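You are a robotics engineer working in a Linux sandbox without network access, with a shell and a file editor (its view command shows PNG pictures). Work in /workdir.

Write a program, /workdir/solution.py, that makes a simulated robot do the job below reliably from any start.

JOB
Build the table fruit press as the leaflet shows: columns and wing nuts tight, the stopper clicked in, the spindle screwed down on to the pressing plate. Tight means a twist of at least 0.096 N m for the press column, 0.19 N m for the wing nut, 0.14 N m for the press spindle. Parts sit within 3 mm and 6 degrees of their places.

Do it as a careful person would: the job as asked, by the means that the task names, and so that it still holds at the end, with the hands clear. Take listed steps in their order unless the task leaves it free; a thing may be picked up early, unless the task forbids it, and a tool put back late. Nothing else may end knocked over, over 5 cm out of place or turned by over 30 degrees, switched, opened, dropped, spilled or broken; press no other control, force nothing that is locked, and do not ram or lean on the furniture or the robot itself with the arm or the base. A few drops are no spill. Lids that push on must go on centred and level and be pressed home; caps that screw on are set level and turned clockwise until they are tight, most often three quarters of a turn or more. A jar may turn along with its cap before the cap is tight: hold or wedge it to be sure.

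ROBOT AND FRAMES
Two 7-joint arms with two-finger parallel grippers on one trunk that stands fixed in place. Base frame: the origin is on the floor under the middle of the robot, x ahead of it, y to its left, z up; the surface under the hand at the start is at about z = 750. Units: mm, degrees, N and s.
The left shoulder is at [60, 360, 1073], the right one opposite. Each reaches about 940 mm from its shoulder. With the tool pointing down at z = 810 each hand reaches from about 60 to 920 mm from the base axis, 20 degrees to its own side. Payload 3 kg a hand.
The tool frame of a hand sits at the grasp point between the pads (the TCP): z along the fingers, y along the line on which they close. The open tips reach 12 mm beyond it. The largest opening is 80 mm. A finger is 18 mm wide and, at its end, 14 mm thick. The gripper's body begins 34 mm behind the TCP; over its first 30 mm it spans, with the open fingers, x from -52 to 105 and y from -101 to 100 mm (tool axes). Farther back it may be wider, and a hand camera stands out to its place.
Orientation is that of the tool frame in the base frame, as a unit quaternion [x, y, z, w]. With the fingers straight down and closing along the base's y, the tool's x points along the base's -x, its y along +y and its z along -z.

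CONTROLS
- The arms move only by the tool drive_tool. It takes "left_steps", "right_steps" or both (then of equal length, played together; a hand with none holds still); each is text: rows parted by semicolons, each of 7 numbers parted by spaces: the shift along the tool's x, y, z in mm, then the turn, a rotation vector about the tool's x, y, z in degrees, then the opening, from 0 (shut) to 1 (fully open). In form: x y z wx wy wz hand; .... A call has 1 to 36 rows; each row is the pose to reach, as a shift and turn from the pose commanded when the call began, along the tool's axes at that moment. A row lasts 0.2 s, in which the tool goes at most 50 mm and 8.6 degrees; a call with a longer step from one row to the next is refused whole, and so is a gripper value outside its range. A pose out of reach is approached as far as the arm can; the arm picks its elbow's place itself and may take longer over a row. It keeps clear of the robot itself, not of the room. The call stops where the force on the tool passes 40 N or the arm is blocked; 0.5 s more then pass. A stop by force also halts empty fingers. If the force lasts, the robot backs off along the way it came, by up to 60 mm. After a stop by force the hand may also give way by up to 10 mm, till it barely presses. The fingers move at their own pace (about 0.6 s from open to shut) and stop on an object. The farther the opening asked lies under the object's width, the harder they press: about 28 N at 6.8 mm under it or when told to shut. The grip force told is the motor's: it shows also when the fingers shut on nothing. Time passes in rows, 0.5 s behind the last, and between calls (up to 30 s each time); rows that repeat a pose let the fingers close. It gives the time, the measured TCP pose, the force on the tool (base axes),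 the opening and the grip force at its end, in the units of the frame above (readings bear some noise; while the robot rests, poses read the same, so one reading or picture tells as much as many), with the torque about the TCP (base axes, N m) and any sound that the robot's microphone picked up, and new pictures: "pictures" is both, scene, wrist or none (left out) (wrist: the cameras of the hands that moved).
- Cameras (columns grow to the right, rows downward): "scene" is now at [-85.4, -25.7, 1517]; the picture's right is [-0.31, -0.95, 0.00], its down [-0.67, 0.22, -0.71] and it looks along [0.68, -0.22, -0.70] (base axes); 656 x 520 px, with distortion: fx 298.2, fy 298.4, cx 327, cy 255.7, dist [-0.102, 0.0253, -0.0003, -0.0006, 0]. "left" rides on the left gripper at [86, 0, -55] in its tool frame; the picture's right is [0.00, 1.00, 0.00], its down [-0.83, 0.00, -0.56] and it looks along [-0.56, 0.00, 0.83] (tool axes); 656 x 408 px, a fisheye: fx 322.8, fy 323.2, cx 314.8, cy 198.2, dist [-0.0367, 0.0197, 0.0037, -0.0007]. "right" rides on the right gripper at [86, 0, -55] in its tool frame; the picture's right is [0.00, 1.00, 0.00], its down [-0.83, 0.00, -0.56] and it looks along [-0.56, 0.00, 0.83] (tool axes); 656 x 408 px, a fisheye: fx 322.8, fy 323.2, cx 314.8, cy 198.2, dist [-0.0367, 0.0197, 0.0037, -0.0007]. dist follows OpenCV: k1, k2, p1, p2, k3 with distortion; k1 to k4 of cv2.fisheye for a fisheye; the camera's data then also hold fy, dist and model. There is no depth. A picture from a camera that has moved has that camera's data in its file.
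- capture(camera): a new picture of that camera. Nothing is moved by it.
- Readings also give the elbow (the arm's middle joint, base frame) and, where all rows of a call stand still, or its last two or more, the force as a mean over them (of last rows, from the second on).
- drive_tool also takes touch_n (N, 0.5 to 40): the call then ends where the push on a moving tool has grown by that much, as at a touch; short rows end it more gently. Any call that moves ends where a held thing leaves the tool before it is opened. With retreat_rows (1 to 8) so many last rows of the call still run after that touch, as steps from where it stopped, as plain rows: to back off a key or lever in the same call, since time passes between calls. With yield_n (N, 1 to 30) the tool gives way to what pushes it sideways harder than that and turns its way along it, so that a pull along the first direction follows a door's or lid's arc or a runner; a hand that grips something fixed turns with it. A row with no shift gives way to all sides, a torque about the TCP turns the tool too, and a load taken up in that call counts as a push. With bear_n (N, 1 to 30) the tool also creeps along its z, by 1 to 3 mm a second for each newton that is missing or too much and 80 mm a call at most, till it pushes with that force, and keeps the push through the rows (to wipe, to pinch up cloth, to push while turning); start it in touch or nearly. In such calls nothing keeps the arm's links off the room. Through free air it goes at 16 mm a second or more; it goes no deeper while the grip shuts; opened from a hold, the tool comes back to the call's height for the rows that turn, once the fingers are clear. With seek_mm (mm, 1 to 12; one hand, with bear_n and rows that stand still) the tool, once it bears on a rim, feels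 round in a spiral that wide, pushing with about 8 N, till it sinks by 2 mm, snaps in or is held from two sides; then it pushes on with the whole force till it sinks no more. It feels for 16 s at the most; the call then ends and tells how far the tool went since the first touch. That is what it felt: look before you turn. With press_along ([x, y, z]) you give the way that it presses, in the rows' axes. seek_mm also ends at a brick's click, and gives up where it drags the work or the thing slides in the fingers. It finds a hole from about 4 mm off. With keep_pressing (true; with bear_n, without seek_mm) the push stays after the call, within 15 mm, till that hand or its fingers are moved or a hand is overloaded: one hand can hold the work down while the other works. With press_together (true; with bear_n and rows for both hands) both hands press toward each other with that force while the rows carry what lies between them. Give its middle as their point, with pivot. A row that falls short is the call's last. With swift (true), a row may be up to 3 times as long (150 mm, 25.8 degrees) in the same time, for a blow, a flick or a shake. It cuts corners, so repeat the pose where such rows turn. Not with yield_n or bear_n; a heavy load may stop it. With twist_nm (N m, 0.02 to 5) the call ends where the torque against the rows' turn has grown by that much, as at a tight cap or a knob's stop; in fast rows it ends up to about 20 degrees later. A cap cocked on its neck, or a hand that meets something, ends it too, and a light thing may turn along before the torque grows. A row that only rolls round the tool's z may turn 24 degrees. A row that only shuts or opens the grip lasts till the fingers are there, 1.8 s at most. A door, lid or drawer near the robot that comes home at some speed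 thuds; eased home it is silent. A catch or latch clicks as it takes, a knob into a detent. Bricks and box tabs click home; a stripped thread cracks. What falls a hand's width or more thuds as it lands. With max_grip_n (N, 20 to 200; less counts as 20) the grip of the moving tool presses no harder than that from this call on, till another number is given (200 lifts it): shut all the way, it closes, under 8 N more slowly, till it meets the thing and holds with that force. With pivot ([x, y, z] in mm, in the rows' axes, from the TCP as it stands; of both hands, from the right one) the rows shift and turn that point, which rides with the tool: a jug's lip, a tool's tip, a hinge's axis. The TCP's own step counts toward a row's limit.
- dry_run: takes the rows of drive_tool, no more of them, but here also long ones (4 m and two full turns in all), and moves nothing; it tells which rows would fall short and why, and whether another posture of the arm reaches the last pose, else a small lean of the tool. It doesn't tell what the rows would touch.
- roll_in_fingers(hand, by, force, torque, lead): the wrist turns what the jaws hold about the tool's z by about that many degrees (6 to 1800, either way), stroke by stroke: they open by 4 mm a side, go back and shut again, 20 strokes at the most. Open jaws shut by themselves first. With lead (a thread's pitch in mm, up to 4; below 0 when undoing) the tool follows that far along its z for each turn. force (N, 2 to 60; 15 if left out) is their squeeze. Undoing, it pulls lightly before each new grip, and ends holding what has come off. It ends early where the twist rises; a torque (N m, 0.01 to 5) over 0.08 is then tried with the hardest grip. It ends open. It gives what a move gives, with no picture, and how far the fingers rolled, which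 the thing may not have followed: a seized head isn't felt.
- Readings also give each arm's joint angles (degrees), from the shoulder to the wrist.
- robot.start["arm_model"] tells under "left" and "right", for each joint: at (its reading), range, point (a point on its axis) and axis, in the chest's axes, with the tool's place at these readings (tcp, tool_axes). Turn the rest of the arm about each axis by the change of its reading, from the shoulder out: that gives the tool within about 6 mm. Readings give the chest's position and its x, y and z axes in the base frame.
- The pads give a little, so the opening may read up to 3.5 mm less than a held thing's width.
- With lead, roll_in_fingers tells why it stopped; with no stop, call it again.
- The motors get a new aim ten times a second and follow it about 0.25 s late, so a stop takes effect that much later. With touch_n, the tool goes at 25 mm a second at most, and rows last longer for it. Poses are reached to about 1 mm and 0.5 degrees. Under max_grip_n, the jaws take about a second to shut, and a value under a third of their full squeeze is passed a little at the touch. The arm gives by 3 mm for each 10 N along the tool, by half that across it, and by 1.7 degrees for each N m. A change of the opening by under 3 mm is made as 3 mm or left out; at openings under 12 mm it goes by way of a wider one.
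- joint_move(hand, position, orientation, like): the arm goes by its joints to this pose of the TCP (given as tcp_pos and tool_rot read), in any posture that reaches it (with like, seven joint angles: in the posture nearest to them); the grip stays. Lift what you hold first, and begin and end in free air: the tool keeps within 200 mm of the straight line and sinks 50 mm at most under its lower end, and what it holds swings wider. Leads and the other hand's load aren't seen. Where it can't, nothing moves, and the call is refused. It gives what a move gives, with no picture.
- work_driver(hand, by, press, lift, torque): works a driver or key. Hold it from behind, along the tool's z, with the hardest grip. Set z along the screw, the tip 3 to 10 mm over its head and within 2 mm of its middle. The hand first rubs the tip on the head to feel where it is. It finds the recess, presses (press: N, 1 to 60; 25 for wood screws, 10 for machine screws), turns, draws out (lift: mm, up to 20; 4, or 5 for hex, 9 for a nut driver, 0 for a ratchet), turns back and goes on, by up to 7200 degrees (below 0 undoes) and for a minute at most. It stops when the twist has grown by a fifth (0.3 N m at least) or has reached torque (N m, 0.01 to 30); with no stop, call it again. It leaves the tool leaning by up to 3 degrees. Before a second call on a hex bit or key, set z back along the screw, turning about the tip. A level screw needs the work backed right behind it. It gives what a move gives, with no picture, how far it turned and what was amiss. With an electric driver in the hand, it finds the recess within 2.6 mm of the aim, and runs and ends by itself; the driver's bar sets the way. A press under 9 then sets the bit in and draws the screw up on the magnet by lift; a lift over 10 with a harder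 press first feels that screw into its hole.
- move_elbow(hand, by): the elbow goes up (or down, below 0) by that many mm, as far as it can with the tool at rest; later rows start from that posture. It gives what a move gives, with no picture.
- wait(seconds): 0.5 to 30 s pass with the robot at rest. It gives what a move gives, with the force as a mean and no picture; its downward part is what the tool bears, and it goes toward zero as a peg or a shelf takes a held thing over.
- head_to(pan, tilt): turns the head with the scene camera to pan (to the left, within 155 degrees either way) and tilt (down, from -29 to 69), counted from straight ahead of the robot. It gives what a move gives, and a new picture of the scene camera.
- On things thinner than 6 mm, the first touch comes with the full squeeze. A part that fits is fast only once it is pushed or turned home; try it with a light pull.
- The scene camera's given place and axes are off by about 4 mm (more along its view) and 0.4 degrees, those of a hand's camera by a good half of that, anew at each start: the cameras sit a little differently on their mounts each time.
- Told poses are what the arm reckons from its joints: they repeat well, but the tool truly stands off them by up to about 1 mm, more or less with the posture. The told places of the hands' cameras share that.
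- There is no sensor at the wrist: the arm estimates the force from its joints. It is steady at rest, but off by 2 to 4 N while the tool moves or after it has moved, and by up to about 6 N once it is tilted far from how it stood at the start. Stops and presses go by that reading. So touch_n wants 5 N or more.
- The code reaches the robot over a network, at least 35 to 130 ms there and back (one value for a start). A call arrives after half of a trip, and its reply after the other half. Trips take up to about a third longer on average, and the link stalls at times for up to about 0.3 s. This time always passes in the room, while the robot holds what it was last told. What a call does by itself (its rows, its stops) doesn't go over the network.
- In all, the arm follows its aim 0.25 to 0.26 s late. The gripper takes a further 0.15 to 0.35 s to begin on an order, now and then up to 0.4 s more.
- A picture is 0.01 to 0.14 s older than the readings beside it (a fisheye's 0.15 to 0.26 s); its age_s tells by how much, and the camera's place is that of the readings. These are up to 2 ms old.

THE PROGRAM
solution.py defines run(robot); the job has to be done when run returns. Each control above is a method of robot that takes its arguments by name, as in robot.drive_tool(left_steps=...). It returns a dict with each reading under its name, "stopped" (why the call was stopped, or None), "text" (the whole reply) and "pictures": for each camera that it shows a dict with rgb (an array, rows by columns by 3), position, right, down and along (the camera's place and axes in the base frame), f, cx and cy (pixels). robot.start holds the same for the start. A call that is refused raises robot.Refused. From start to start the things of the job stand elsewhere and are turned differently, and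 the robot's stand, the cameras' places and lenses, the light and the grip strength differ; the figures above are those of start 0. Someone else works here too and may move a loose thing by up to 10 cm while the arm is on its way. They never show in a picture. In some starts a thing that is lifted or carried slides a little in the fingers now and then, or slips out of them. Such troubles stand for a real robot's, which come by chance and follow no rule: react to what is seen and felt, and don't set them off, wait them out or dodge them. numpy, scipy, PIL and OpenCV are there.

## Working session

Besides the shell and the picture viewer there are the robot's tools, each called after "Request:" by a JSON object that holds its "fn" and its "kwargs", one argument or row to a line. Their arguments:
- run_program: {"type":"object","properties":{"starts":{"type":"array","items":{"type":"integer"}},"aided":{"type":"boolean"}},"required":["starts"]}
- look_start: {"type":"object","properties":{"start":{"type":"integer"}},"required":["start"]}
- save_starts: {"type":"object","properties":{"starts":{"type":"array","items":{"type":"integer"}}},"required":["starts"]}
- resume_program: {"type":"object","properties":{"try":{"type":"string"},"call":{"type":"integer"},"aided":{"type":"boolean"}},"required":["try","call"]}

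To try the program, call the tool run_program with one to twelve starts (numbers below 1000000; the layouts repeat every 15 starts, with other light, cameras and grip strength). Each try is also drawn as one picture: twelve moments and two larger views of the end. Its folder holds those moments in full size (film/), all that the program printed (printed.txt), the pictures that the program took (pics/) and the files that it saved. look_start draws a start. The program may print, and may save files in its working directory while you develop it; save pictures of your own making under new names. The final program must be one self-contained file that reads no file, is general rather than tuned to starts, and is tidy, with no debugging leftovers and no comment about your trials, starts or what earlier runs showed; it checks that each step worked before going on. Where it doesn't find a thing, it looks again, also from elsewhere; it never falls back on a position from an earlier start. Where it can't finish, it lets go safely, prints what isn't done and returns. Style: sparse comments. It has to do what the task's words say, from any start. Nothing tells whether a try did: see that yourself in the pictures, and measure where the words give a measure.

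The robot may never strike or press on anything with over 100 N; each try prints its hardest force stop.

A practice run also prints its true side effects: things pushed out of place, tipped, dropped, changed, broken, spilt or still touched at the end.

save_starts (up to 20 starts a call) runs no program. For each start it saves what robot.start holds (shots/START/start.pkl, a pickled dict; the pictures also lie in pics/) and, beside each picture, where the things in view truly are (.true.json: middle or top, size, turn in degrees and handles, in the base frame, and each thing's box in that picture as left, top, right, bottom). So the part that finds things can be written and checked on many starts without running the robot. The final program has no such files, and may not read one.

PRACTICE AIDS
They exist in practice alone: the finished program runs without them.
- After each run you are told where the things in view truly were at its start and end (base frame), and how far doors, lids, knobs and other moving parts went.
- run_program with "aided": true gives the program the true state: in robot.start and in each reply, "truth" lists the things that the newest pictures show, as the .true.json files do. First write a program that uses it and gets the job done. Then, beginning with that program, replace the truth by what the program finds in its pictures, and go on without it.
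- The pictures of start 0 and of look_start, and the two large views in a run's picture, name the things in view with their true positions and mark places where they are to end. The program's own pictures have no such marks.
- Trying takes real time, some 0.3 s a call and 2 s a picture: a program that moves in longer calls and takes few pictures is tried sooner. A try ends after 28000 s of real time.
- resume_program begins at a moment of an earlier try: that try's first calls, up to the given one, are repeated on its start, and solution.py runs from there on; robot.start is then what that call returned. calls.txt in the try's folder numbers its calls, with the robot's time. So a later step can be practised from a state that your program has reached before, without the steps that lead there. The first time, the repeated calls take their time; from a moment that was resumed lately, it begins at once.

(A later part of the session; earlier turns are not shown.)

```bash
cd /workdir && cat src/50_job.py
```

```text
# ---------------------------------------------------------------- the job

SURVEY = {'right': [(170, -20), (130, -190), (130, -360), (20, -470), (-90, -350), (-90, -190), (-130, -20)],
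          'left': [(-50, 280), (-100, 150), (130, 130), (130, 330), (-50, 300)]}
PECKS = [(0, 0), (0, 1.3), (0, -1.3), (1.2, 0), (-1.2, 0), (1.2, 1.5), (-1.2, 1.5), (-1.2, -1.5), (1.2, -1.5),
         (0, 2.8), (0, -2.8)]
SPIRAL = [0.56 * np.sqrt(k) * heading(137.5 * k)[:2] for k in range(20)]
DROOP = 0.15  # How far a load may sag, for each millimetre that it reaches beyond the fingers.
PATIENCE = 2400  # Seconds after which no new try is begun.


class Job:
    def __init__(self, robot):
        self.robot = robot
        self.right, self.left = self.arms = Arm(robot, 'right'), Arm(robot, 'left')
        self.base = self.board = self.leaflet = None
        self.fixed, self.parts = [], []

    def things(self, *but):
        return [thing for thing in self.fixed + self.parts if thing.pose is not None and thing not in but]

    # Moving and looking

    def park(self, arm):
        if norm((arm.pose - arm.home)[:3, 3]) > 30:
            self.go(arm, arm.home, arm.opening)

    def go(self, arm, goal, opening):
        """Goes up, across and down, as high as the things on the way ask for."""
        points = np.r_[tips(max(opening, arm.opening, arm.gap)), BODY][::2]
        if arm.load:
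            held = carry(arm.hold, arm.load.shape.points[::3])
            points = np.r_[points, held + DROOP * np.outer(norm(held[:, :2], axis=1), Z)]
        pace, relief = (45, 15) if arm.load else (70, 19), Relief(self.things())
        for unwound in (False, True):
            if unwound:
                arm.unwind()
            up, over = overpass(arm, arm.aim, goal, relief, points)
            if not arm.can_pass([up, over, goal]):
                continue
            rising = arm.steps(arm.aim, [up, up], *pace) if up[2, 3] > arm.aim[2, 3] + 2 else []
            poses = arm.steps(up, [over, over, goal] if over[2, 3] > goal[2, 3] + 2 else [goal], *pace) + [goal] * 2
            if arm.drive(rising + poses, [arm.opening] * len(rising) + [opening] * len(poses), 8, swift=True):
                miss = inverse(arm.aim) @ arm.pose
                arm.aim = arm.aim @ nudge(0.5 * np.r_[miss[:3, 3], rotvec(miss[:3, :3])])
                return
            if arm.stopped:
                break
        arm.shunned.append(goal)
        raise Trouble('the %s arm did not get there' % arm.side)

    def travel(self, arm, goal, opening):
        self.park(self.left if arm is self.right else self.right)
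        self.go(arm, goal, opening)

    def look(self, target, count=1, distance=200, arms=None, earlier=()):
        """Views of a point from several sides."""
        views, relief = [], Relief(self.things())
        for _ in range(count):
            choices = [(*viewpoint(arm, target, distance, relief, [*earlier, *views]), arm) for arm in arms or self.arms]
            cost, pose, arm = min(choices, key=lambda one: one[0] + norm((one[1] - one[2].pose)[:3, 3]) / 300)
            if np.isfinite(cost):
                self.travel(arm, pose, 80)
                views.append(arm.view())
        return views

    def survey(self, arm, earlier=()):
        views = []
        for x, y in SURVEY[arm.side]:
            target = carry(self.board.pose, (x, y, 8))
            near = [view for view in [*earlier, *views] if norm(view.project(target) - view.centre) < 60]
            views += self.look(target, 1, 250, [arm], near)
        return views

    # Finding things

    def lay_out(self, board):
        """Puts down what the kit has at set places on its board."""
        self.board = Thing(BOARD, board)
        self.fixed = [self.base, self.board, self.leaflet, Thing(LABEL, board), Thing(TABLE, board @ frame((-174, 0, -12)))]
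        homes = {'column': PINS[:2], 'slat': SLOTS[::-1], 'bar': [RISERS], 'nut': [None] * 2}
        self.parts = [Part(kind, None if home is None else board @ home)
                      for kind in KINDS.values() for home in homes.get(kind.name, [None])]

    def find_bench(self):
        picture = self.robot.start['pictures']['scene']
        for pan in (-10, -35, 15, None):
            scene = View(picture)
            at, score = red_disc(scene, 795)
            if score > 0.5:
                break
            if pan is None:
                raise Trouble('the base of the press is not in sight')
            for arm in self.arms:
                self.park(arm)
            picture = self.robot.head_to(pan=pan, tilt=45)['pictures']['scene']
        self.base, self.leaflet = Thing(BASE, frame((*at[:2], 762))), Thing(LEAFLET, None)
        self.lay_out(self.base.pose)
        scene.explain(self.things())
        turns = [spun(self.base.pose @ frame((265, 0, -12)), Z, a) for a in range(-24, 25, 3)]
        pose = slide(LEAFLET, turns, grid(np.arange(-70, 71, 10), np.arange(-400, 401, 10)), [scene], 8)
        self.leaflet.pose = fit(LEAFLET, pose, [scene], [], (20, 20, 0.1, 0.1, 0.1, 5), pose, (8, 6, 4, 3))

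    def measure_base(self):
        """Finds the base and the mounting error of the right hand's camera together."""
        views = []
        for _ in range(3):
            views += self.look(carry(self.base.pose, 30 * Z), 4, 235, [self.right], views)
            find_fingers(views)
            for view in views:
                view.explain([])
            turns = [spun(self.base.pose, Z, a) for a in range(-8, 9, 4)]
            pose = slide(BASE, turns, grid(*[np.arange(-40, 41, 4)] * 2), views, 4)
            spread = (10, 10, 8, 0.01, 0.01, 5)
            pose = fit(BASE, pose, views, [], spread, pose, (8, 6, 4), None, 500)
            pose = fit(BASE, pose, views, [], spread, pose, (4, 3, 3, 2, 2), LENS_SPREAD, 500)
            if agreement(BASE, pose, views, []) > 0.2:
                self.base, self.right.lens = Thing(BASE, pose), inverse(views[0].told) @ views[0].pose
                self.lay_out(pose)
                return views
        raise Trouble('the base of the press is not clear to see')

    def take_stock(self):
        self.find_bench()
        views = self.measure_base() + self.survey(self.right)
        board = self.board.pose
        self.lay_out(fit(BOARD, board, views, self.things(self.board), (1.5, 1.5, 0.01, 0.01, 0.01, 1), board, most=800))
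        lefts = self.survey(self.left)
        find_fingers(lefts)
        board = self.board.pose
        self.lay_out(fit(BOARD, board, lefts, self.things(self.board), (0.5, 0.5, 0.3, 0.01, 0.01, 0.1), board,
                         (6, 4, 3, 2, 2), LENS_SPREAD, 800))
        self.left.lens = inverse(lefts[0].told) @ lefts[0].pose
        views += lefts
        self.leaflet.pose = fit(LEAFLET, self.leaflet.pose, views, self.things(self.leaflet), (10, 10, 0.1, 0.1, 0.1, 3),
                                self.leaflet.pose, (10, 8, 6, 4, 3))
        for name in ('hoop', 'plate', 'spindle', 'nut', 'stopper'):
            for part in self.of_kind(name):
                score, pose = locate(part.kind, views, self.things())
                part.pose = pose if score > 0.6 * part.kind.least else None
                if score < part.kind.least + 0.03:
                    self.attempt(self.find, part)

    def of_kind(self, name):
        return [part for part in self.parts if part.kind.name == name]

    def find(self, part):
        """Looks closely at a part where it is thought to be, and else searches the table for it."""
        kind, earlier = part.kind, []
        near = part.last_seen if part.pose is None else part.middle
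        part.in_stand = False
        for search in range(3):
            if search or near is None:
                earlier += self.survey(self.right, earlier) + self.survey(self.left, earlier)
                pose = locate(kind, earlier[-12:], self.things(part))[1]
                near = None if pose is None else carry(pose, kind.shape.middle)
            for count in (2, 3) * (near is not None):
                part.views = self.look(near, count)
                hints = part.hints + [part.pose] * (part.pose is not None)
                score, pose = locate(kind, part.views, self.things(part), near, 160, hints, count > 2)
                if score > 0.6 * kind.least:
                    way, near = norm(carry(pose, kind.shape.middle) - near), carry(pose, kind.shape.middle)
                    part.pose, part.last_seen = pose, near
                    if score > kind.least * (1 - 0.15 * search) and way < 30:
                        part.hints, part.seat = [], self.seat_under(part)
                        return
            part.pose = None
        raise Trouble('it is not to be found')

    def seat_under(self, part):
        """The free seat in which a part stands, if any."""
        goals = places(part.kind, self.base, part.kind.seats, self.things(part))
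        return next((goal for goal in goals if norm((self.base.pose @ goal.local - part.pose)[:2, 3]) < 3
                     and abs(rotvec((inverse(self.base.pose @ goal.local) @ part.pose)[:3, :3])[2]) < 9
                     and self.sits(part, goal, False)), None)

    def sits(self, part, goal, home):
        """Whether a part's pose is that of its seat: right home, or else on the way there."""
        seat, kind = self.base.pose @ goal.local, part.kind
        height, lean = (part.pose - seat)[2, 3] + kind.travel, norm(between(part.pose[:3, 2], seat[:3, 2]))
        turned = 0 if kind.rounded or kind.thread else wrap(bearing(part.pose[:3, 0]) - bearing(seat[:3, 0]), 180)
        slack = 0 if home else kind.travel + 1 + 3 * (kind.shape is STOPPER)
        return (-3.5 < height < 2.2 + slack and lean < (4.5 if home or not slack > 1 else 12) and abs(turned) < 5
                and norm((part.pose - seat)[:2, 3]) < (2.5 if home else 4))

    def inspect(self, part, views):
        """Sets the pose of a part that was put in its seat to what the views show; tells whether they show it."""
        seat, kind = self.base.pose @ part.seat.local, part.kind
        pose = frame((*seat[:2, 3], part.pose[2, 3]), turn(Z, bearing(part.pose[:3, 0])))
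        rivals = [pose] + [spun(pose, heading(a), lean) for lean in (5, 10, 18) for a in range(0, 360, 45)]
        if not kind.rounded:
            rivals += [spun(pose, Z, a) for a in (range(-90, 90, 5) if kind.thread else range(-20, 21, 4))]
        if part.shape is BAR:
            rivals += [spun(pose, Z, a, (0, y, 0)) for a in range(-24, 25) for y in (-105, 105)]
        rises, others = np.outer(np.arange(-6, part.seat.depth + 8, 1.5), Z), self.things(part)
        for view in views:
            view.explain(others)
        fits = [fit(part.shape, start, views, others, (0.5, 0.5, 2, 1.5, 1.5, 3), frame(pose[:3, 3]), (5, 3, 2, 2))
                for start in (pose, slide(part.shape, rivals, rises, views, 0.8))]
        score, found = best_of((agreement(part.shape, one, views, others) - price, one) for one, price in zip(fits, (0, 0.06)))
        seen = score > 0.5 * kind.least and (found - seat)[2, 3] > -3 - kind.travel
        part.pose = found if seen else pose
        return seen

    # Carrying parts

    def plan(self, part, later=None, **options):
        """The next leg for a part, one that the arm is known to get through."""
        for _ in range(5):
            now = self.things(part)
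            leg = route(self.arms, part, self.base, self.board, now, later or now, **options)
            if not leg:
                return None
            self.park(self.left if leg.arm is self.right else self.right)
            ends = [leg.source @ leg.grasp.pose, leg.goal.host.pose @ leg.goal.local @ leg.grasp.pose]
            ways = [[leg.arm.in_reach(at_height(end, 980)), end] for end in ends]
            if leg.arm.can_pass(ways[0] + ways[0][:1] + ways[1]):
                return leg
            leg.arm.shunned.append(ends[leg.arm.can_pass(ways[0])])
        return None

    def pick(self, part, leg):
        arm, grasp = leg.arm, leg.grasp
        taking = inverse(part.pose) @ leg.source @ grasp.pose
        self.travel(arm, part.pose @ taking @ BACK, grasp.opening)
        view, others = arm.view(), self.things(part)
        spread = (1.5, 1.5, 0.01, 1.5, 1.5, 2) if part.in_stand else (2, 2, 0.01, 0.01, 0.01, 4)
        pose = fit(part.shape, part.pose, [view] + part.views, others, spread, frame(part.pose[:3, 3]), (6, 4, 3, 2))
        if not view.still_shows(Thing(part.shape, pose), others) and norm(part.middle - part.doubted) > 4:
            part.doubted = part.middle
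            raise Trouble('it is no longer where it was')
        part.pose, tool = pose, pose @ taking
        self.lower_round(arm, tool, grasp)
        arm.fingers(0)
        if not -4 < arm.gap - grasp.width < 2.5:
            arm.shunned.append(tool)
            arm.fingers(grasp.opening)
            raise Trouble('the fingers did not shut on it')
        slip = inverse(arm.pose) @ tool
        arm.hold = nudge(np.r_[slip[:3, 3] * [1, 0, 1], rotvec(slip[:3, :3]) * Y]) @ inverse(grasp.pose)
        arm.load, arm.grasp, arm.first_hold = part, grasp, arm.hold
        part.pose, part.hints, part.views = None, [pose], []
        part.in_stand, part.fast, part.proof = False, False, 0
        arm.shift(24 * Z, step=12)

    def lower_round(self, arm, tool, grasp):
        """Brings the open fingers to a pose; for a low grip, down to just over the ground."""
        arm.move(tool @ frame(-24 * Z))
        if arm.feel((tool - arm.pose)[:3, 3], 7):
            if norm((tool - arm.pose)[:3, 3]) > 2.5:
                arm.shunned.append(tool)
                raise Trouble('the fingers met something')
            arm.shift(0.7 * Z)
        elif grasp.short and Relief(self.fixed).rise(carry(tool, tips(grasp.opening))) > -3.5:
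            arm.shift((0.7 if arm.feel(-7 * Z, step=2.5) else 7) * Z)

    def see_load(self, arm, goal, price):
        """Looks whether the part has slid in the fingers, and where its goal is; tells how much that changed."""
        view, host, shape = arm.view(), goal.host, arm.load.shape
        before = (host.pose @ goal.local - arm.pose @ arm.hold)[:3, 3]
        pose = slid(shape, arm.pose @ arm.first_hold, arm.pose @ frame(3 * Z), view, price)
        arm.hold = inverse(arm.pose) @ pose
        if goal.depth:
            host.pose = fit(host.shape, host.first_pose, [view], self.things(host) + [Thing(shape, pose)],
                            (1.5, 1.5, 0.01, 0.01, 0.01, 0.7), host.pose, (6, 4, 3, 2), most=600)
        return norm((host.pose @ goal.local - pose)[:3, 3] - before)

    @staticmethod
    def above(arm, goal, height, aside=(0, 0)):
        """The tool pose that holds the part this high over its goal."""
        return moved(goal.host.pose @ goal.local @ frame((*aside, 0)), height * Z) @ inverse(arm.hold)

    @staticmethod
    def left_to_go(arm, goal):
        return (arm.pose @ arm.hold - goal.host.pose @ goal.local)[2, 3]

    def enter(self, arm, goal):
< truncated lines 280-292 >
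...r(8, seek_mm=3)
            left = self.left_to_go(arm, goal)
            if left < -3 or left > goal.depth + 10:
                break
            if touched and left < sill + 2 * (left < rim - 3):
                if kind.shape is STOPPER and goal.host is self.base:
                    arm.feel(-8 * Z, 20, 3)
                elif left > 1.5:
                    arm.feel(-(left + 4) * Z, 10)
                return True
            rim = max(rim, left)
            height = 2.5 + (max(left, goal.depth) if kind.shape is STOPPER else left)
        return False

    def put(self, arm, goal):
        cloud = carry(goal.host.pose @ goal.local, arm.load.shape.points)
        low = goal.depth + 10
        high = max(low, Relief(self.things()).rise(cloud, 9) + 10)
        self.travel(arm, self.above(arm, goal, high), 0)
        for price in (0.09, 0.04, 0.02):
            for _ in range(3):
                change = self.see_load(arm, goal, price)
                if change < 2.5 and self.left_to_go(arm, goal) < low + 15:
                    break
                if change > 2.5:
                    arm.move(self.above(arm, goal, max(low, self.left_to_go(arm, goal))), rest=2)
                else:
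                    arm.move(self.above(arm, goal, self.left_to_go(arm, goal)))
                    if not arm.move(self.above(arm, goal, low), rest=2):
                        raise Trouble('it caught on the way down')
            if self.enter(arm, goal):
                return
            arm.shift(max(4, low - self.left_to_go(arm, goal)) * Z, rest=2)
        raise Trouble('it does not go in')

    def let_go(self, arm, goal=None):
        part = arm.load
        part.pose = goal.host.pose @ goal.local if goal and goal.depth else arm.pose @ arm.hold
        part.in_stand = bool(goal and goal.depth and goal.host is self.board)
        arm.load = None
        arm.fingers(arm.grasp.opening)
        self.back_off(arm)

    @staticmethod
    def back_off(arm):
        arm.move(arm.in_reach(arm.aim @ BACK), rest=2)
        arm.raise_elbow()

    def transfer(self, part, leg):
        arm, goal = leg.arm, leg.goal
        self.pick(part, leg)
        part.hints.append(goal.host.pose @ goal.local)
        self.put(arm, goal)
        part.hints = []
        if goal.host is self.base:
            part.seat = goal
            if part.kind.thread:
                return self.screw(arm, part)
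        self.let_go(arm, goal)

    # Fastening

    def screw(self, arm, part, turned=0):
        """Turns a part that sits on its thread, stroke by stroke, till it is tight.

        The wrist reads twists roughly, so what they exceed a loose part's by is summed up as `proof`.
        """
        thread, seat = part.kind.thread, self.base.pose @ part.seat.local
        grip = seat[:3, 3] + (part.kind.grips[0].point[2] + 3.3) * Z
        arm.load, part.pose = None, arm.pose @ arm.hold
        if tilt(arm.aim @ frame(rot=DOWN)) > 1.5 or norm((arm.pose[:3, 3] - grip)[:2]) > 1.5:
            arm.fingers(thread.opening)
            arm.move(upright(grip - thread.sunk(turned) * Z, arm.split(arm.aim)[6]))
        for _ in range(45):
            before = arm.posture(arm.aim)[2]
            room = before + thread.stroke / 2
            if room < 25:
                self.wind_back(arm, part, grip - thread.sunk(turned) * Z)
                continue
            late = part.proof > 0 or turned + room > thread.degrees - 330
            angle = 10 if part.proof and not part.kind.rounded else room - 7 * late
            twists = self.stroke(arm, thread, angle, thread.sunk(turned + angle) - thread.sunk(turned), late)
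            turned += before - arm.posture(arm.aim)[2]
            missed = arm.gap < part.kind.grips[0].width - 3
            arm.fingers(thread.opening)
            part.pose = frame(seat[:3, 3] - thread.sunk(turned) * Z, turn(Z, bearing((arm.pose @ arm.hold)[:3, 0])))
            if twists and not missed:
                twist = np.mean([thread.limit if twist is None else twist - arm.twist for twist in twists])
                part.proof = max(0, part.proof + twist - thread.loose)
            part.fast = part.proof > 0.2
            if part.fast or missed or turned > thread.degrees + 1100:
                break
        self.back_off(arm)
        if not part.fast:
            raise Trouble('it does not get tight')

    @staticmethod
    def stroke(arm, thread, angle, sink, late):
        """Grips and turns. Late in the thread, or after a stop, a slow bit follows.

        Gives the twists read then, with None for a stop at the limit.
        """
        poses = [arm.aim] * (3 if arm.opening else 0) + arm.rolled(arm.aim, angle, sink, 15 if late else 23.5)
        free = arm.drive(poses, [0] * len(poses), 8, swift=True, twist_nm=thread.limit)
        if not free and not any(word in arm.stopped for word in ('torque', 'twist')):
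            raise Trouble('the hand was stopped while it turned')
        if free and not late:
            return []
        twists = [None] if not free else [arm.twist] if angle > 40 else []
        arm.drive(arm.rolled(arm.aim, 7, 0, 2.5), [0] * 3, 8, twist_nm=0.8)
        return twists + [arm.twist]

    @staticmethod
    def wind_back(arm, part, grip):
        thread = part.kind.thread
        if not arm.opening:
            arm.fingers(thread.opening)
        back = thread.stroke / 2 - arm.posture(arm.aim)[2] if part.kind.rounded else thread.stroke
        poses = arm.rolled(arm.aim, -back, 0, 23.5)
        end = upright(grip, arm.split(poses[-1])[6])
        poses = [moved(pose, thread.lift * Z) for pose in [arm.aim] * 2 + poses + [end]] if thread.lift else poses[:-1]
        if not arm.drive(poses + [end], [thread.opening] * (len(poses) + 1), 8, swift=True):
            raise Trouble('the hand was stopped while it went back')

    def reach_for(self, part, at, yaws, opening):
        """Brings the best placed hand down to a point on a part that is in its seat."""
        relief = Relief(self.things(part))
        tools = np.array([upright(at, yaw) for yaw in yaws])
        checks = [(tips(opening), 2, 1, np.inf), (BODY, 9, 5, np.inf)]
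        costs = np.array([charge(strain(arm, tools, relief, 35), tools, relief, checks)
                          + abs(arm.posture(tools)[2] - arm.posture(arm.aim)[2]) / 400
                          + norm(arm.pose[:3, 3] - at) / 300 for arm in self.arms])
        if not np.isfinite(costs.min()):
            raise Trouble('no hand gets at it')
        side, yaw = np.unravel_index(costs.argmin(), costs.shape)
        arm, tool = self.arms[side], tools[yaw]
        self.travel(arm, tool @ frame(-22 * Z), opening)
        return arm, tool

    def screw_on(self, part):
        """Takes up a part again that is on its thread but not yet tight."""
        seat = self.base.pose @ part.seat.local
        at = np.r_[seat[:2, 3], part.pose[2, 3] + part.kind.grips[0].point[2] + 3.3]
        yaws = bearing(part.pose[:3, 0]) + np.arange(0, 360, 15 if part.kind.rounded else 180)
        arm, tool = self.reach_for(part, at, yaws, part.kind.thread.opening)
        if arm.feel((tool - arm.pose)[:3, 3], 7):
            raise Trouble('the fingers met something')
        arm.hold = inverse(arm.pose) @ part.pose
        self.screw(arm, part, part.kind.thread.degrees * np.clip((seat - part.pose)[2, 3] / part.kind.thread.travel, 0, 1))

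    def click_in(self, part):
        """Presses on the stopper with the shut fingers, harder and harder, till it clicks."""
        top = carry(self.base.pose @ part.seat.local, 38.4 * Z)
        arm, tool = self.reach_for(part, top + 12 * Z, range(0, 360, 15), 0)
        arm.feel((tool - arm.pose)[:3, 3] - 6 * Z, 7)
        for newtons in (14, 22, 30):
            if not arm.clicked:
                arm.bear(newtons)
        if not arm.clicked:
            arm.shift(-6 * Z, step=1)
        arm.aim = arm.pose
        self.back_off(arm)
        arm.fingers(60)
        part.proof += 1
        part.fast = arm.clicked or part.proof > 2
        if not part.fast:
            part.seat = None
            raise Trouble('no click was heard')

    # Seeing it through

    def advance(self, part):
        """Does the next thing that a part needs."""
        if not part.seat and not part.in_stand:
            self.find(part)
        if not part.seat:
            for arm in self.arms:
                arm.clicked = False
            leg = self.plan(part)
            self.transfer(part, leg) if leg else self.clear_round(part)
        while part.seat and not part.done:
            part.fast |= part.shape is STOPPER and any(arm.clicked for arm in self.arms)
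            ready = part.fast or not (part.kind.thread or part.shape is STOPPER)
            if self.confirm(part, ready):
                part.done = ready
                if not ready:
                    self.screw_on(part) if part.kind.thread else self.click_in(part)
                continue
            part.fast, part.proof = False, 0
            if not self.sits(part, part.seat, False) or not part.kind.thread:
                part.seat = None
            raise Trouble('it does not sit right')

    def confirm(self, part, home):
        """Whether a part sits in its seat, as seen from where the hand is or, in doubt, from two more sides."""
        arm = min(self.arms, key=lambda one: norm(one.pose[:3, 3] - part.middle))
        views, pose = [arm.view()], part.pose
        if self.inspect(part, views) and self.sits(part, part.seat, home):
            return True
        part.pose = pose
        views += self.look(part.middle, 2, 170, earlier=views)
        return self.inspect(part, views) and self.sits(part, part.seat, home)

    def clear_round(self, part):
        """Moves away a loose part that keeps the hands from this one."""
        loose = [other for other in self.parts if other is not part and other.pose is not None and not other.seat]
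        for other in sorted(loose, key=lambda one: norm(one.middle - part.middle) - one.shape.radius)[:4]:
            rest = self.things(part, other)
            if route(self.arms, part, self.base, self.board, rest, rest):
                return self.set_aside(other, avoid=[(part.middle, 115)])
        raise Trouble('no hand gets at it')

    def set_aside(self, part, **options):
        if not part.in_stand:
            self.find(part)
        leg = self.plan(part, direct=False, **options)
        if not leg:
            raise Trouble('the %s can not be moved' % part.kind.name)
        self.transfer(part, leg)

    def make_room(self):
        """Lays parts down elsewhere that no hand would get at once the press has grown."""
        built = []
        for part in self.parts:
            if part.pose is not None and part.shape not in (COLUMN, SLAT):
                later = self.fixed + built + [one for one in self.parts[len(built) + 1:] if one.pose is not None]
                for _ in range(3):
                    leg = route(self.arms, part, self.base, self.board, later, later)
                    if not built or leg and leg.cost < 25:
                        break
                    self.attempt(self.set_aside, part, later=later)
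                    if part.pose is None:
                        break
            seats = places(part.kind, self.base, part.kind.seats, built)
            built.append(Thing(part.shape, self.base.pose @ seats[0].local))

    def attempt(self, step, part, **options):
        """Tries a step; after trouble the hands are left empty and clear."""
        try:
            step(part, **options)
        except Exception as trouble:
            print('%s: %s' % (part.kind.name, trouble))
            part.in_stand = False
            for arm in self.arms:
                self.free_hand(arm)

    def free_hand(self, arm):
        for put_away in (self.lay_down, self.lower_here):
            part = arm.load
            try:
                if part:
                    arm.check_load()
                    put_away(arm)
            except Dropped:
                part.last_seen, arm.load = carry(arm.pose @ arm.hold, part.shape.middle), None
                part.last_seen[2] = min(part.last_seen[2], Relief(self.things()).height(part.last_seen, 5) + 15)
            except Exception as trouble:
                print('%s, while laying it down: %s' % (part.kind.name, trouble))
        if arm.pose[2, 3] < 1050:
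            arm.aim = arm.pose
            arm.fingers(min(80, arm.gap + 14) if arm.opening == 0 else arm.opening)
            self.back_off(arm)

    def lower_here(self, arm):
        arm.aim = arm.pose
        arm.feel(-max(1, 3 - Relief(self.fixed).rise(carry(arm.pose @ arm.hold, arm.load.shape.points))) * Z)
        self.let_go(arm)

    def lay_down(self, arm):
        """Puts what a hand holds where it can be taken up again."""
        kind, things = arm.load.kind, self.things()
        relief, down = Relief(things), downward(arm.load.hints[0])
        goals = stands(kind, self.board, things)
        for rest, _ in kind.rests:
            rest = nearest_rest(kind, rest, down)
            goals += [goal._replace(cost=goal.cost + 3) for goal in spots(kind, rest, self.board, relief, arm.pose[:3, 3])]
        poses = np.array([goal.host.pose @ goal.local for goal in goals])
        costs = prices(arm, [arm.grasp], poses, True, relief, 30)[0] + [goal.cost for goal in goals]
        if not np.isfinite(costs.min()):
            raise Trouble('there is no room for it')
        goal = goals[costs.argmin()]
        self.put(arm, goal)
        self.let_go(arm, goal)

    def mount(self, parts):
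        """Mounts the parts of one kind; one that gives trouble waits till the others are in."""
        while not all(part.done for part in parts):
            part = min((part for part in parts if not part.done), key=lambda one: one.tries // 3)
            if part.tries == 12 or max(arm.time for arm in self.arms) > PATIENCE:
                raise Trouble('the %s could not be mounted' % part.kind.name)
            part.tries += 1
            self.attempt(self.advance, part)

    def review(self):
        """A last look at the whole press. The hoop hides and holds the slats."""
        views = self.look(carry(self.base.pose, 110 * Z), 4, 230)
        for part in self.parts:
            if part.shape is not SLAT and self.inspect(part, views):
                part.done = self.sits(part, part.seat, False)


def run(robot):
    job = Job(robot)
    try:
        job.take_stock()
        job.make_room()
        for name in KINDS:
            job.mount(job.of_kind(name))
        job.review()
    except Exception as trouble:
        print('Stopped:', trouble)
    for arm in job.arms:
        try:
            job.park(arm)
        except (Trouble, robot.Refused) as trouble:
            print('Not parked:', trouble)
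    undone = [part.kind.name for part in job.parts if not part.done] if job.parts else list(KINDS)
    print('Not done: ' + ', '.join(undone) if undone else 'The press is built.')
```

```bash
cd /workdir && cat dev/lg.sh; grep -n "PRINT" runs/018_start*/log.txt | cut -c1-200; ls runs/018_start80
```

```text
#!/bin/sh
# lg.sh RUN from to  (call numbers)
awk -v a=${2:-0} -v b=${3:-99999} '$1>=a && $1<=b' runs/$1/log.txt | grep -v "\.capture\|every row is in reach" | sed 's/stopped in row \([0-9]*\) ([a-z]* hand): the /STOP\1 /; s/force on the tool changed by as much as was asked.*/touch/; s/torque grew by the amount asked.*/twist/; s/  */ /g; s/\[ /[/g; s/\. / /g; s/\.\]/]/g; s/-0 /0 /g' | cut -c1-${W:-170}
runs/018_start180/log.txt:921: 438  590.3 PRINT hoop: it left the fingers
runs/018_start180/log.txt:1446: 683  985.7 PRINT spindle: the right arm did not get there
runs/018_start180/log.txt:1451: 685  986.8 PRINT spindle, while laying it down: the right arm did not get there
runs/018_start180/log.txt:1564: 758 1108.6 PRINT spindle: it is no longer where it was
runs/018_start180/log.txt:1593: 772 1135.6 PRINT spindle: the fingers met something
runs/018_start180/log.txt:1627: 788 1163.7 PRINT spindle: the fingers did not shut on it
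runs/018_start180/log.txt:1661: 804 1200.9 PRINT spindle: the fingers did not shut on it
runs/018_start180/log.txt:1690: 818 1241.6 PRINT spindle: the fingers met something
runs/018_start180/log.txt:1873: 942 1483.6 PRINT spindle: the fingers met something
runs/018_start180/log.txt:1892: 952 1502.6 PRINT time cap
runs/018_start48/log.txt:1118: 706 1048.1 PRINT The press is built.
runs/018_start51/log.txt:1123: 713 1009.9 PRINT The press is built.
runs/018_start59/log.txt:1117: 703 1012.5 PRINT spindle: the right arm did not get there
runs/018_start59/log.txt:1306: 791 1160.0 PRINT The press is built.
runs/018_start61/log.txt:1121: 711 1005.9 PRINT The press is built.
runs/018_start65/log.txt:800: 481  651.2 PRINT nut: the right arm did not get there
runs/018_start65/log.txt:802: 481  651.2 PRINT nut, while laying it down: there is no room for it
runs/018_start65/log.txt:1313: 725 1082.2 PRINT The press is built.
runs/018_start67/log.txt:1051: 664  929.9 PRINT spindle: the right arm did not get there
runs/018_start67/log.txt:1073: 675  940.7 PRINT spindle: the right arm did not get there
runs/018_start67/log.txt:1310: 787 1112.7 PRINT The press is built.
runs/018_start70/log.txt:1154: 746 1092.3 PRINT The press is built.
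runs/018_start71/log.txt:1121: 709 1045.0 PRINT The press is built.
runs/018_start72/log.txt:1089: 690  998.0 PRINT The press is built.
runs/018_start73/log.txt:1067: 675 1037.7 PRINT The press is built.
runs/018_start80/log.txt:868: 526  777.1 PRINT nut: the fingers did not shut on it
runs/018_start80/log.txt:1019: 629  948.0 PRINT nut: it is not to be found
runs/018_start80/log.txt:1162: 726 1111.9 PRINT nut: it is not to be found
runs/018_start80/log.txt:1322: 835 1351.8 PRINT nut: no hand gets at it
runs/018_start80/log.txt:1443: 917 1514.8 PRINT time cap
calls.txt
events.pkl
film
film.png
log.txt
pics
printed.txt
solution.py
```

```bash
cd /workdir && cat src/40_plan.py
```

```text
# ---------------------------------------------------------------- planning

Grasp = collections.namedtuple('Grasp', 'pose opening width short cost rough')
Goal = collections.namedtuple('Goal', 'host local depth cost')
Leg = collections.namedtuple('Leg', 'cost arm grasp source goal')
BACK = frame(-35 * Z)
MOST_LEAN = 63


def skin(low, high, step):
    """Points on the faces of a box."""
    lines = [np.linspace(a, b, int(np.ceil((b - a) / step)) + 1) for a, b in zip(low, high)]
    points = np.stack(np.meshgrid(*lines), -1).reshape(-1, 3)
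    return points[(np.isclose(points, low) | np.isclose(points, high)).any(1)]


BODY = np.concatenate([skin(piece.min(0), piece.max(0), 17) for piece in PALM.pieces + CAMERA.pieces])
TIP = np.concatenate([skin((-9, 0, -7), (9, 14, 12), 6.4)] + [
    skin((-10, inner, z), (10, outer, z), 10) for z, inner, outer in ((-13, 2, 18), (-19, 4, 22), (-25, 5, 26), (-32, 8, 26))])
FACE = skin((-7, 0, -4.5), (7, 0, 10.5), 1.3)


def tips(gap):
    return carry(np.array(fingers(gap)), TIP).reshape(-1, 3)


def meets(shape, points, margin=0):
    points = points[((points > shape.points.min(0) - 2) & (points < shape.points.max(0) + 2)).all(1)]
    return ((shape.planes[..., :3] @ points.T + shape.planes[..., 3:]).max(1) < margin).any()


def holds(shape, grasp):
    """Whether both pads meet the part, and nothing else of the hand does."""
    coming = np.concatenate([np.r_[tips(grasp.opening), BODY] - back * Z for back in (0, 12, 24)])
    pads = [carry(grasp.pose @ finger, FACE) for finger in fingers(grasp.width - 4)]
    return (all(meets(shape, pad) for pad in pads) and not meets(shape, carry(grasp.pose, coming), 1.5)
            and not meets(shape, carry(grasp.pose, tips(grasp.width + 1.5))))


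def grasps(kind, down):
    """The ways to take a part that rests with this direction of it downward, as tool poses in its frame."""
    found, lying = [], abs(down[2]) < 0.9
    for grip, sign, skew in itertools.product(kind.grips, (1, -1), (0, -8, 8, -16, 16)):
        y = sign * (grip.axis if grip.axis is not None else unit(np.cross(Z, down)) if lying else Y)
        if grip.level and abs(dot(y, down)) < 0.5:
            y = turn(down, skew) @ unit(y - dot(y, down) * down)
        elif skew:
            continue
        below = unit(down - dot(down, y) * y)
        low = (kind.shape.points @ down).max() - grip.point @ down < 35
        for pitch in np.arange(-180, 180, 7.5):
            z = turn(y, pitch) @ (unit(y[2] * y - Z) if abs(y[2]) < 0.5 else below)
            if dot(z, down) < np.cos(np.radians(MOST_LEAN)) or abs(dot(y, down)) > 0.65:
                continue
            for short, spare in itertools.product((0, 2, 4, 6, 7.5, 9) if low or lying else (0, 3), (12, 7)):
                pose = frame(grip.point - short * below - 3 * z, np.array([np.cross(y, z), y, z]).T)
                cost = grip.cost + 0.1 * short + (short / 7) ** 4 + 0.8 * (spare < 12) + abs(skew) / 6
                rough = grip.rough or bool(kind.thread and (pitch or short))
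                found.append(Grasp(pose, grip.width + spare, grip.width, short, cost, rough))
    return found


def strain(arm, tools, relief, lift=0):
    """What tool poses cost the arm: infinite where it can't take them, also when lifted."""
    far, bend, roll, joints = arm.posture(tools)
    raised = tools.copy()
    raised[:, 2, 3] += lift
    far = np.maximum(far, arm.posture(raised)[0])
    cost = (np.degrees(np.arccos(np.clip(-tools[:, 2, 2], -1, 1))) / 35) ** 2 + abs(roll) / 900
    for value, easy, scale, most in ((far, 690, 22, 716), (bend, 5, 22, 45), (abs(roll), 135, 16, 158)):
        cost += np.where(value < most, (np.maximum(value - easy, 0) / scale) ** 2, np.inf)
    for pose in arm.shunned:
        cost += 4 * (norm(tools[:, :3, 3] - pose[:3, 3], axis=1) < 45) * ((tools[:, :3, :3] * pose[:3, :3]).sum((1, 2)) > 2.9)
    return np.where(relief.rise(joints, 40) < -55, cost, np.inf)


def charge(cost, tools, relief, checks):
    """Adds to the cost of each pose at which points of the hand come too near to things."""
    for points, widen, margin, price in checks:
        live = np.flatnonzero(np.isfinite(cost))
        for some in np.array_split(live, len(live) * len(points) // 100000 + 1):
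            cost[some] += np.where(relief.rise(carry(tools[some], points), widen) > -margin, price, 0)
    return cost


def sight(relief, targets, tools):
    """Whether the way from each target to the hand's camera is free."""
    way = carry(tools, LENS[None, :3, 3]) - targets[:, None]
    return relief.rise(targets[:, None] + way * np.linspace(0.08, 0.8, 19)[:, None]) < 0


def prices(arm, options, poses, wanted, relief, lift):
    """The cost of holding a part with each grasp at each pose, for the wanted pairs."""
    table = np.full((len(options), len(poses)), np.inf)
    hands, lift = np.array([option.pose for option in options]), np.broadcast_to(lift, len(poses))
    wanted = wanted & (hands[:, :3, 2] @ -poses[:, 2, :3].T > np.cos(np.radians(MOST_LEAN)))
    sizes = np.array([(option.opening, option.width) for option in options])
    for opening, width in np.unique(sizes, axis=0):
        rows, columns = np.nonzero(wanted & (sizes == (opening, width)).all(1)[:, None])
        near = np.r_[tips(opening), tips(width)[::3]]
        checks = ((BODY[::11], 9, 5, np.inf), (near[::9], 2, 1, np.inf), (near, 2, 1, np.inf), (BODY, 9, 5, np.inf),
                  (carry(BACK, near[::3]), 5, 1, np.inf), (carry(BACK, BODY), 9, 5, np.inf),
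                  (near[::2], 5, 1, 0.6), (BODY[::3], 18, 12, 0.6))
        for first in range(0, len(rows), 5000):
            row, column = rows[first:first + 5000], columns[first:first + 5000]
            tools = poses[column] @ hands[row]
            cost = charge(strain(arm, tools, relief, lift[column]), tools, relief, checks)
            table[row, column] = cost + 0.4 * ~sight(relief, poses[column, :3, 3] + 25 * Z, moved_up(tools, 25))
    return table


def moved_up(poses, by):
    return frame(by * Z) @ poses


def legs(arms, kind, sources, goals, here, there):
    """For each of the poses in which a part may rest, the cheapest way to one of the goals, or None."""
    every, best = grasps(kind, downward(sources[0])) if goals else [], [None] * len(sources)
    sources, targets = np.array(sources), np.array([goal.host.pose @ goal.local for goal in goals])
    final = np.array([goal.host.shape is BASE for goal in goals])
    for arm, first in itertools.product(arms, range(0, len(every), 300)):
        options = every[first:first + 300]
        allowed = ~np.outer([option.rough for option in options], final)
        probe = prices(arm, options, sources, allowed.any(1)[:, None], here, 30) if len(sources) < 50 else None
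        leave = prices(arm, options, targets, allowed if probe is None else allowed & np.isfinite(probe).any(1)[:, None],
                       there, np.where(final, 90, 30)) + [goal.cost for goal in goals]
        live = [np.isfinite(row).any() and holds(kind.shape, option) for option, row in zip(options, leave)]
        take = prices(arm, options, sources, np.array(live)[:, None], here, 30) if probe is None else probe
        total = take + np.where(live, leave.min(1) + [option.cost for option in options], np.inf)[:, None]
        total += norm(sources[:, :3, 3] - arm.pose[:3, 3], axis=1) / 1200
        for source, option in enumerate(total.argmin(0)):
            if total[option, source] < (best[source].cost if best[source] else np.inf):
                best[source] = Leg(total[option, source], arm, options[option], sources[source],
                                   goals[leave[option].argmin()])
    return best


def takings(part):
    """The poses in which a part may be gripped as if it stood so, each with a cost."""
    if part.kind.rounded:
        return [(spun(part.pose, Z, a), 0) for a in range(0, 360, 15)]
    if part.shape is SLAT:
        flipped = spun(part.pose, X if abs(part.pose[2, 0]) > 0.7 else Y, 180, SLAT.middle)
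        return [(pose, 0) for pose in (part.pose, flipped) if pose[2, 2] > -0.25]
    skews = (0, -4, 4, -8, 8, -11, 11, -14, 14) if part.shape is BAR else (0,)
    return [(spun(part.pose, Y, a, (0, 0, 13)), abs(a) / 4) for a in skews]


def places(kind, host, holes, others):
    """Goals at those of the seats or stands that are empty."""
    step = 15 if kind.rounded or kind.thread else 180
    return [Goal(host, spun(local, Z, a), depth, 0) for local, depth in holes for a in range(0, 360, step)
            if all(norm((host.pose @ local - thing.pose)[:3, 3]) > 15 for thing in others if thing.shape is kind.shape)]


def stands(kind, board, things, avoid=()):
    """Goals at those stands that no part is in the way of."""
    loose = Relief([thing for thing in things if isinstance(thing, Part)])
    return [goal for goal in places(kind, board, kind.stands, things)
            if not loose.height(carry(board.pose @ goal.local, kind.shape.points[::7]), 5).any()
            and all(norm(((board.pose @ goal.local)[:3, 3] - point)[:2]) > reach for point, reach in avoid)]


def spots(kind, rest, board, relief, near, avoid=()):
    """Goals on bare, flat ground."""
    shape, found = kind.shape, []
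    cloud = np.concatenate([scale * (shape.points[::len(shape.points) // 70 + 1] - shape.middle) for scale in (1, 0.6, 0.2)])
    centres = grid(np.arange(-122, 160, 35), np.arange(-490, 491, 35))
    for yaw in range(0, 360, 30):
        rot = turn(Z, yaw) @ rest
        points = carry(board.pose, centres[:, None] + cloud @ rot.T)
        top = relief.height(points, 12).max(1)
        flat = (top - relief.height(points, -6).min(1) < 0.7) & (abs(top - board.pose[2, 3] + 6) < 7)
        for point, reach in avoid:
            flat &= norm((points - point)[..., :2], axis=2).min(1) > reach
        costs = norm((points.mean(1) - near)[:, :2], axis=1) / 400
        costs += sum(0.5 * (relief.height(points, widen).max(1) > top + 13) for widen in (22, 40))
        for centre, level, cost in zip(centres[flat], top[flat] - board.pose[2, 3], costs[flat]):
            pose = at_height(frame(centre - rot @ shape.middle, rot), level - (shape.points @ rot[2]).min())
            found.append(Goal(board, pose, 0, cost))
    return found


def leaning(kind, goals, down):
    """The goals, and the same with the part let go while it still leans towards how it rested before."""
    found = list(goals)
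    if goals and not goals[0].depth:
        first = goals[0].local
        way, points = between(downward(first), down), kind.shape.points
        for angle in {min(most, norm(way)) for most in (12, 24, 34)}:
            if angle > 1:
                lean = spun(np.eye(4), unit(way), -angle, kind.shape.middle)
                rise = frame((carry(first, points)[:, 2].min() - carry(first @ lean, points)[:, 2].min()) * Z)
                found += [goal._replace(local=rise @ goal.local @ lean, cost=goal.cost + (angle / 19) ** 2) for goal in goals]
    return found


def route(arms, part, base, board, now, later, direct=True, avoid=()):
    """The first leg of the cheapest way to a seat, by way of stands or bare ground if need be.

    The things stand as in `now` for that leg and as in `later` for those after it. `avoid` holds points,
    each with the distance that the part is to keep from it.
    """
    sources, extras = zip(*takings(part))
    kind, down = part.kind, downward(sources[0])
    here, there, both = Relief(now), Relief(later), Relief(now + later)
    rests = [LEVEL] if kind.shape in (HOOP, PLATE, BAR, NUT) else []
    lying = [nearest_rest(kind, rest, down) for rest, _ in kind.rests if rest[2, 2] < 0.9 and (not rests or down[2] > -0.7)]
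    rests += sorted(lying, key=lambda rot: rot[2] @ down)[:1]
    stations = [functools.partial(stands, kind, board, now + later, [*avoid, (part.middle, 8)])] * bool(kind.stands) + [
        functools.partial(spots, kind, nearest_rest(kind, rest, down), board, both, part.middle, avoid) for rest in rests]
    onward = places(kind, base, kind.seats, later)
    goals, best = onward if direct else [], None
    for station in [list] + stations:
        stops = station()
        if stops:
            ways = legs(arms, kind, [board.pose @ stop.local for stop in stops], onward, there, there)
            stops = [stop._replace(cost=stop.cost + way.cost + 3) for stop, way in zip(stops, ways) if way]
            goals = leaning(kind, sorted(stops, key=lambda stop: stop.cost)[:700], down)
            onward = onward + goals
        for leg, extra in zip(legs(arms, kind, sources, goals, here, here), extras):
            too_loose = leg and leg.goal.host is base and extra > 1
            if leg and not too_loose and (not best or leg.cost + extra < best.cost):
                best = leg._replace(cost=leg.cost + extra)
        if best and best.cost < 10:
            break
        goals = []
    return best


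def viewpoint(arm, target, distance, relief, earlier):
    """The best pose, and its cost, from which the hand's camera sees a point other than as in the earlier views."""
    tools, costs = [], []
    for yaw, lean, farther in itertools.product(range(0, 360, 15), (0, 17, 34), (1, 1.2, 1.5)):
        rot = turn(Z, yaw) @ turn(Y, lean) @ DOWN
        along = rot @ LENS[:3, 2]
        tools.append(frame(target - farther * distance * along - rot @ LENS[:3, 3], rot))
        alike = sum(max(0, 1 - norm(between(unit(target - view.eye), along)) / 50) for view in earlier)
        costs.append(4 * (farther - 1) + 4 * alike)
    tools = np.array(tools)
    costs += strain(arm, tools, relief) + abs(arm.posture(tools)[2] - arm.posture(arm.aim)[2]) / 250
    costs += 3 * ~sight(relief, np.tile(target + 4 * Z, (len(tools), 1)), tools)
    costs = charge(costs, tools, relief, [(np.r_[tips(80), BODY][::2], 22, 18, np.inf)])
    return costs.min(), tools[costs.argmin()]


def overpass(arm, start, goal, relief, points):
    """The two corners of a way up, across and down that keeps the points clear of things."""
    level = max(start[2, 3], goal[2, 3])
    poses = np.array([at_height(start, level)] + arm.steps(at_height(start, level), [at_height(goal, level)], 20, 8))
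    cloud = carry(poses, points)
    rise = max(0, relief.rise(cloud, 22).max() + 18, relief.rise(arm.posture(poses)[3], 40).max() + 60)
    if norm((goal - start)[:2, 3]) > 60:
        rise = max(rise, 880 - cloud[..., 2].min())
    return [arm.in_reach(at_height(pose, level + rise)) for pose in (start, goal)]
```

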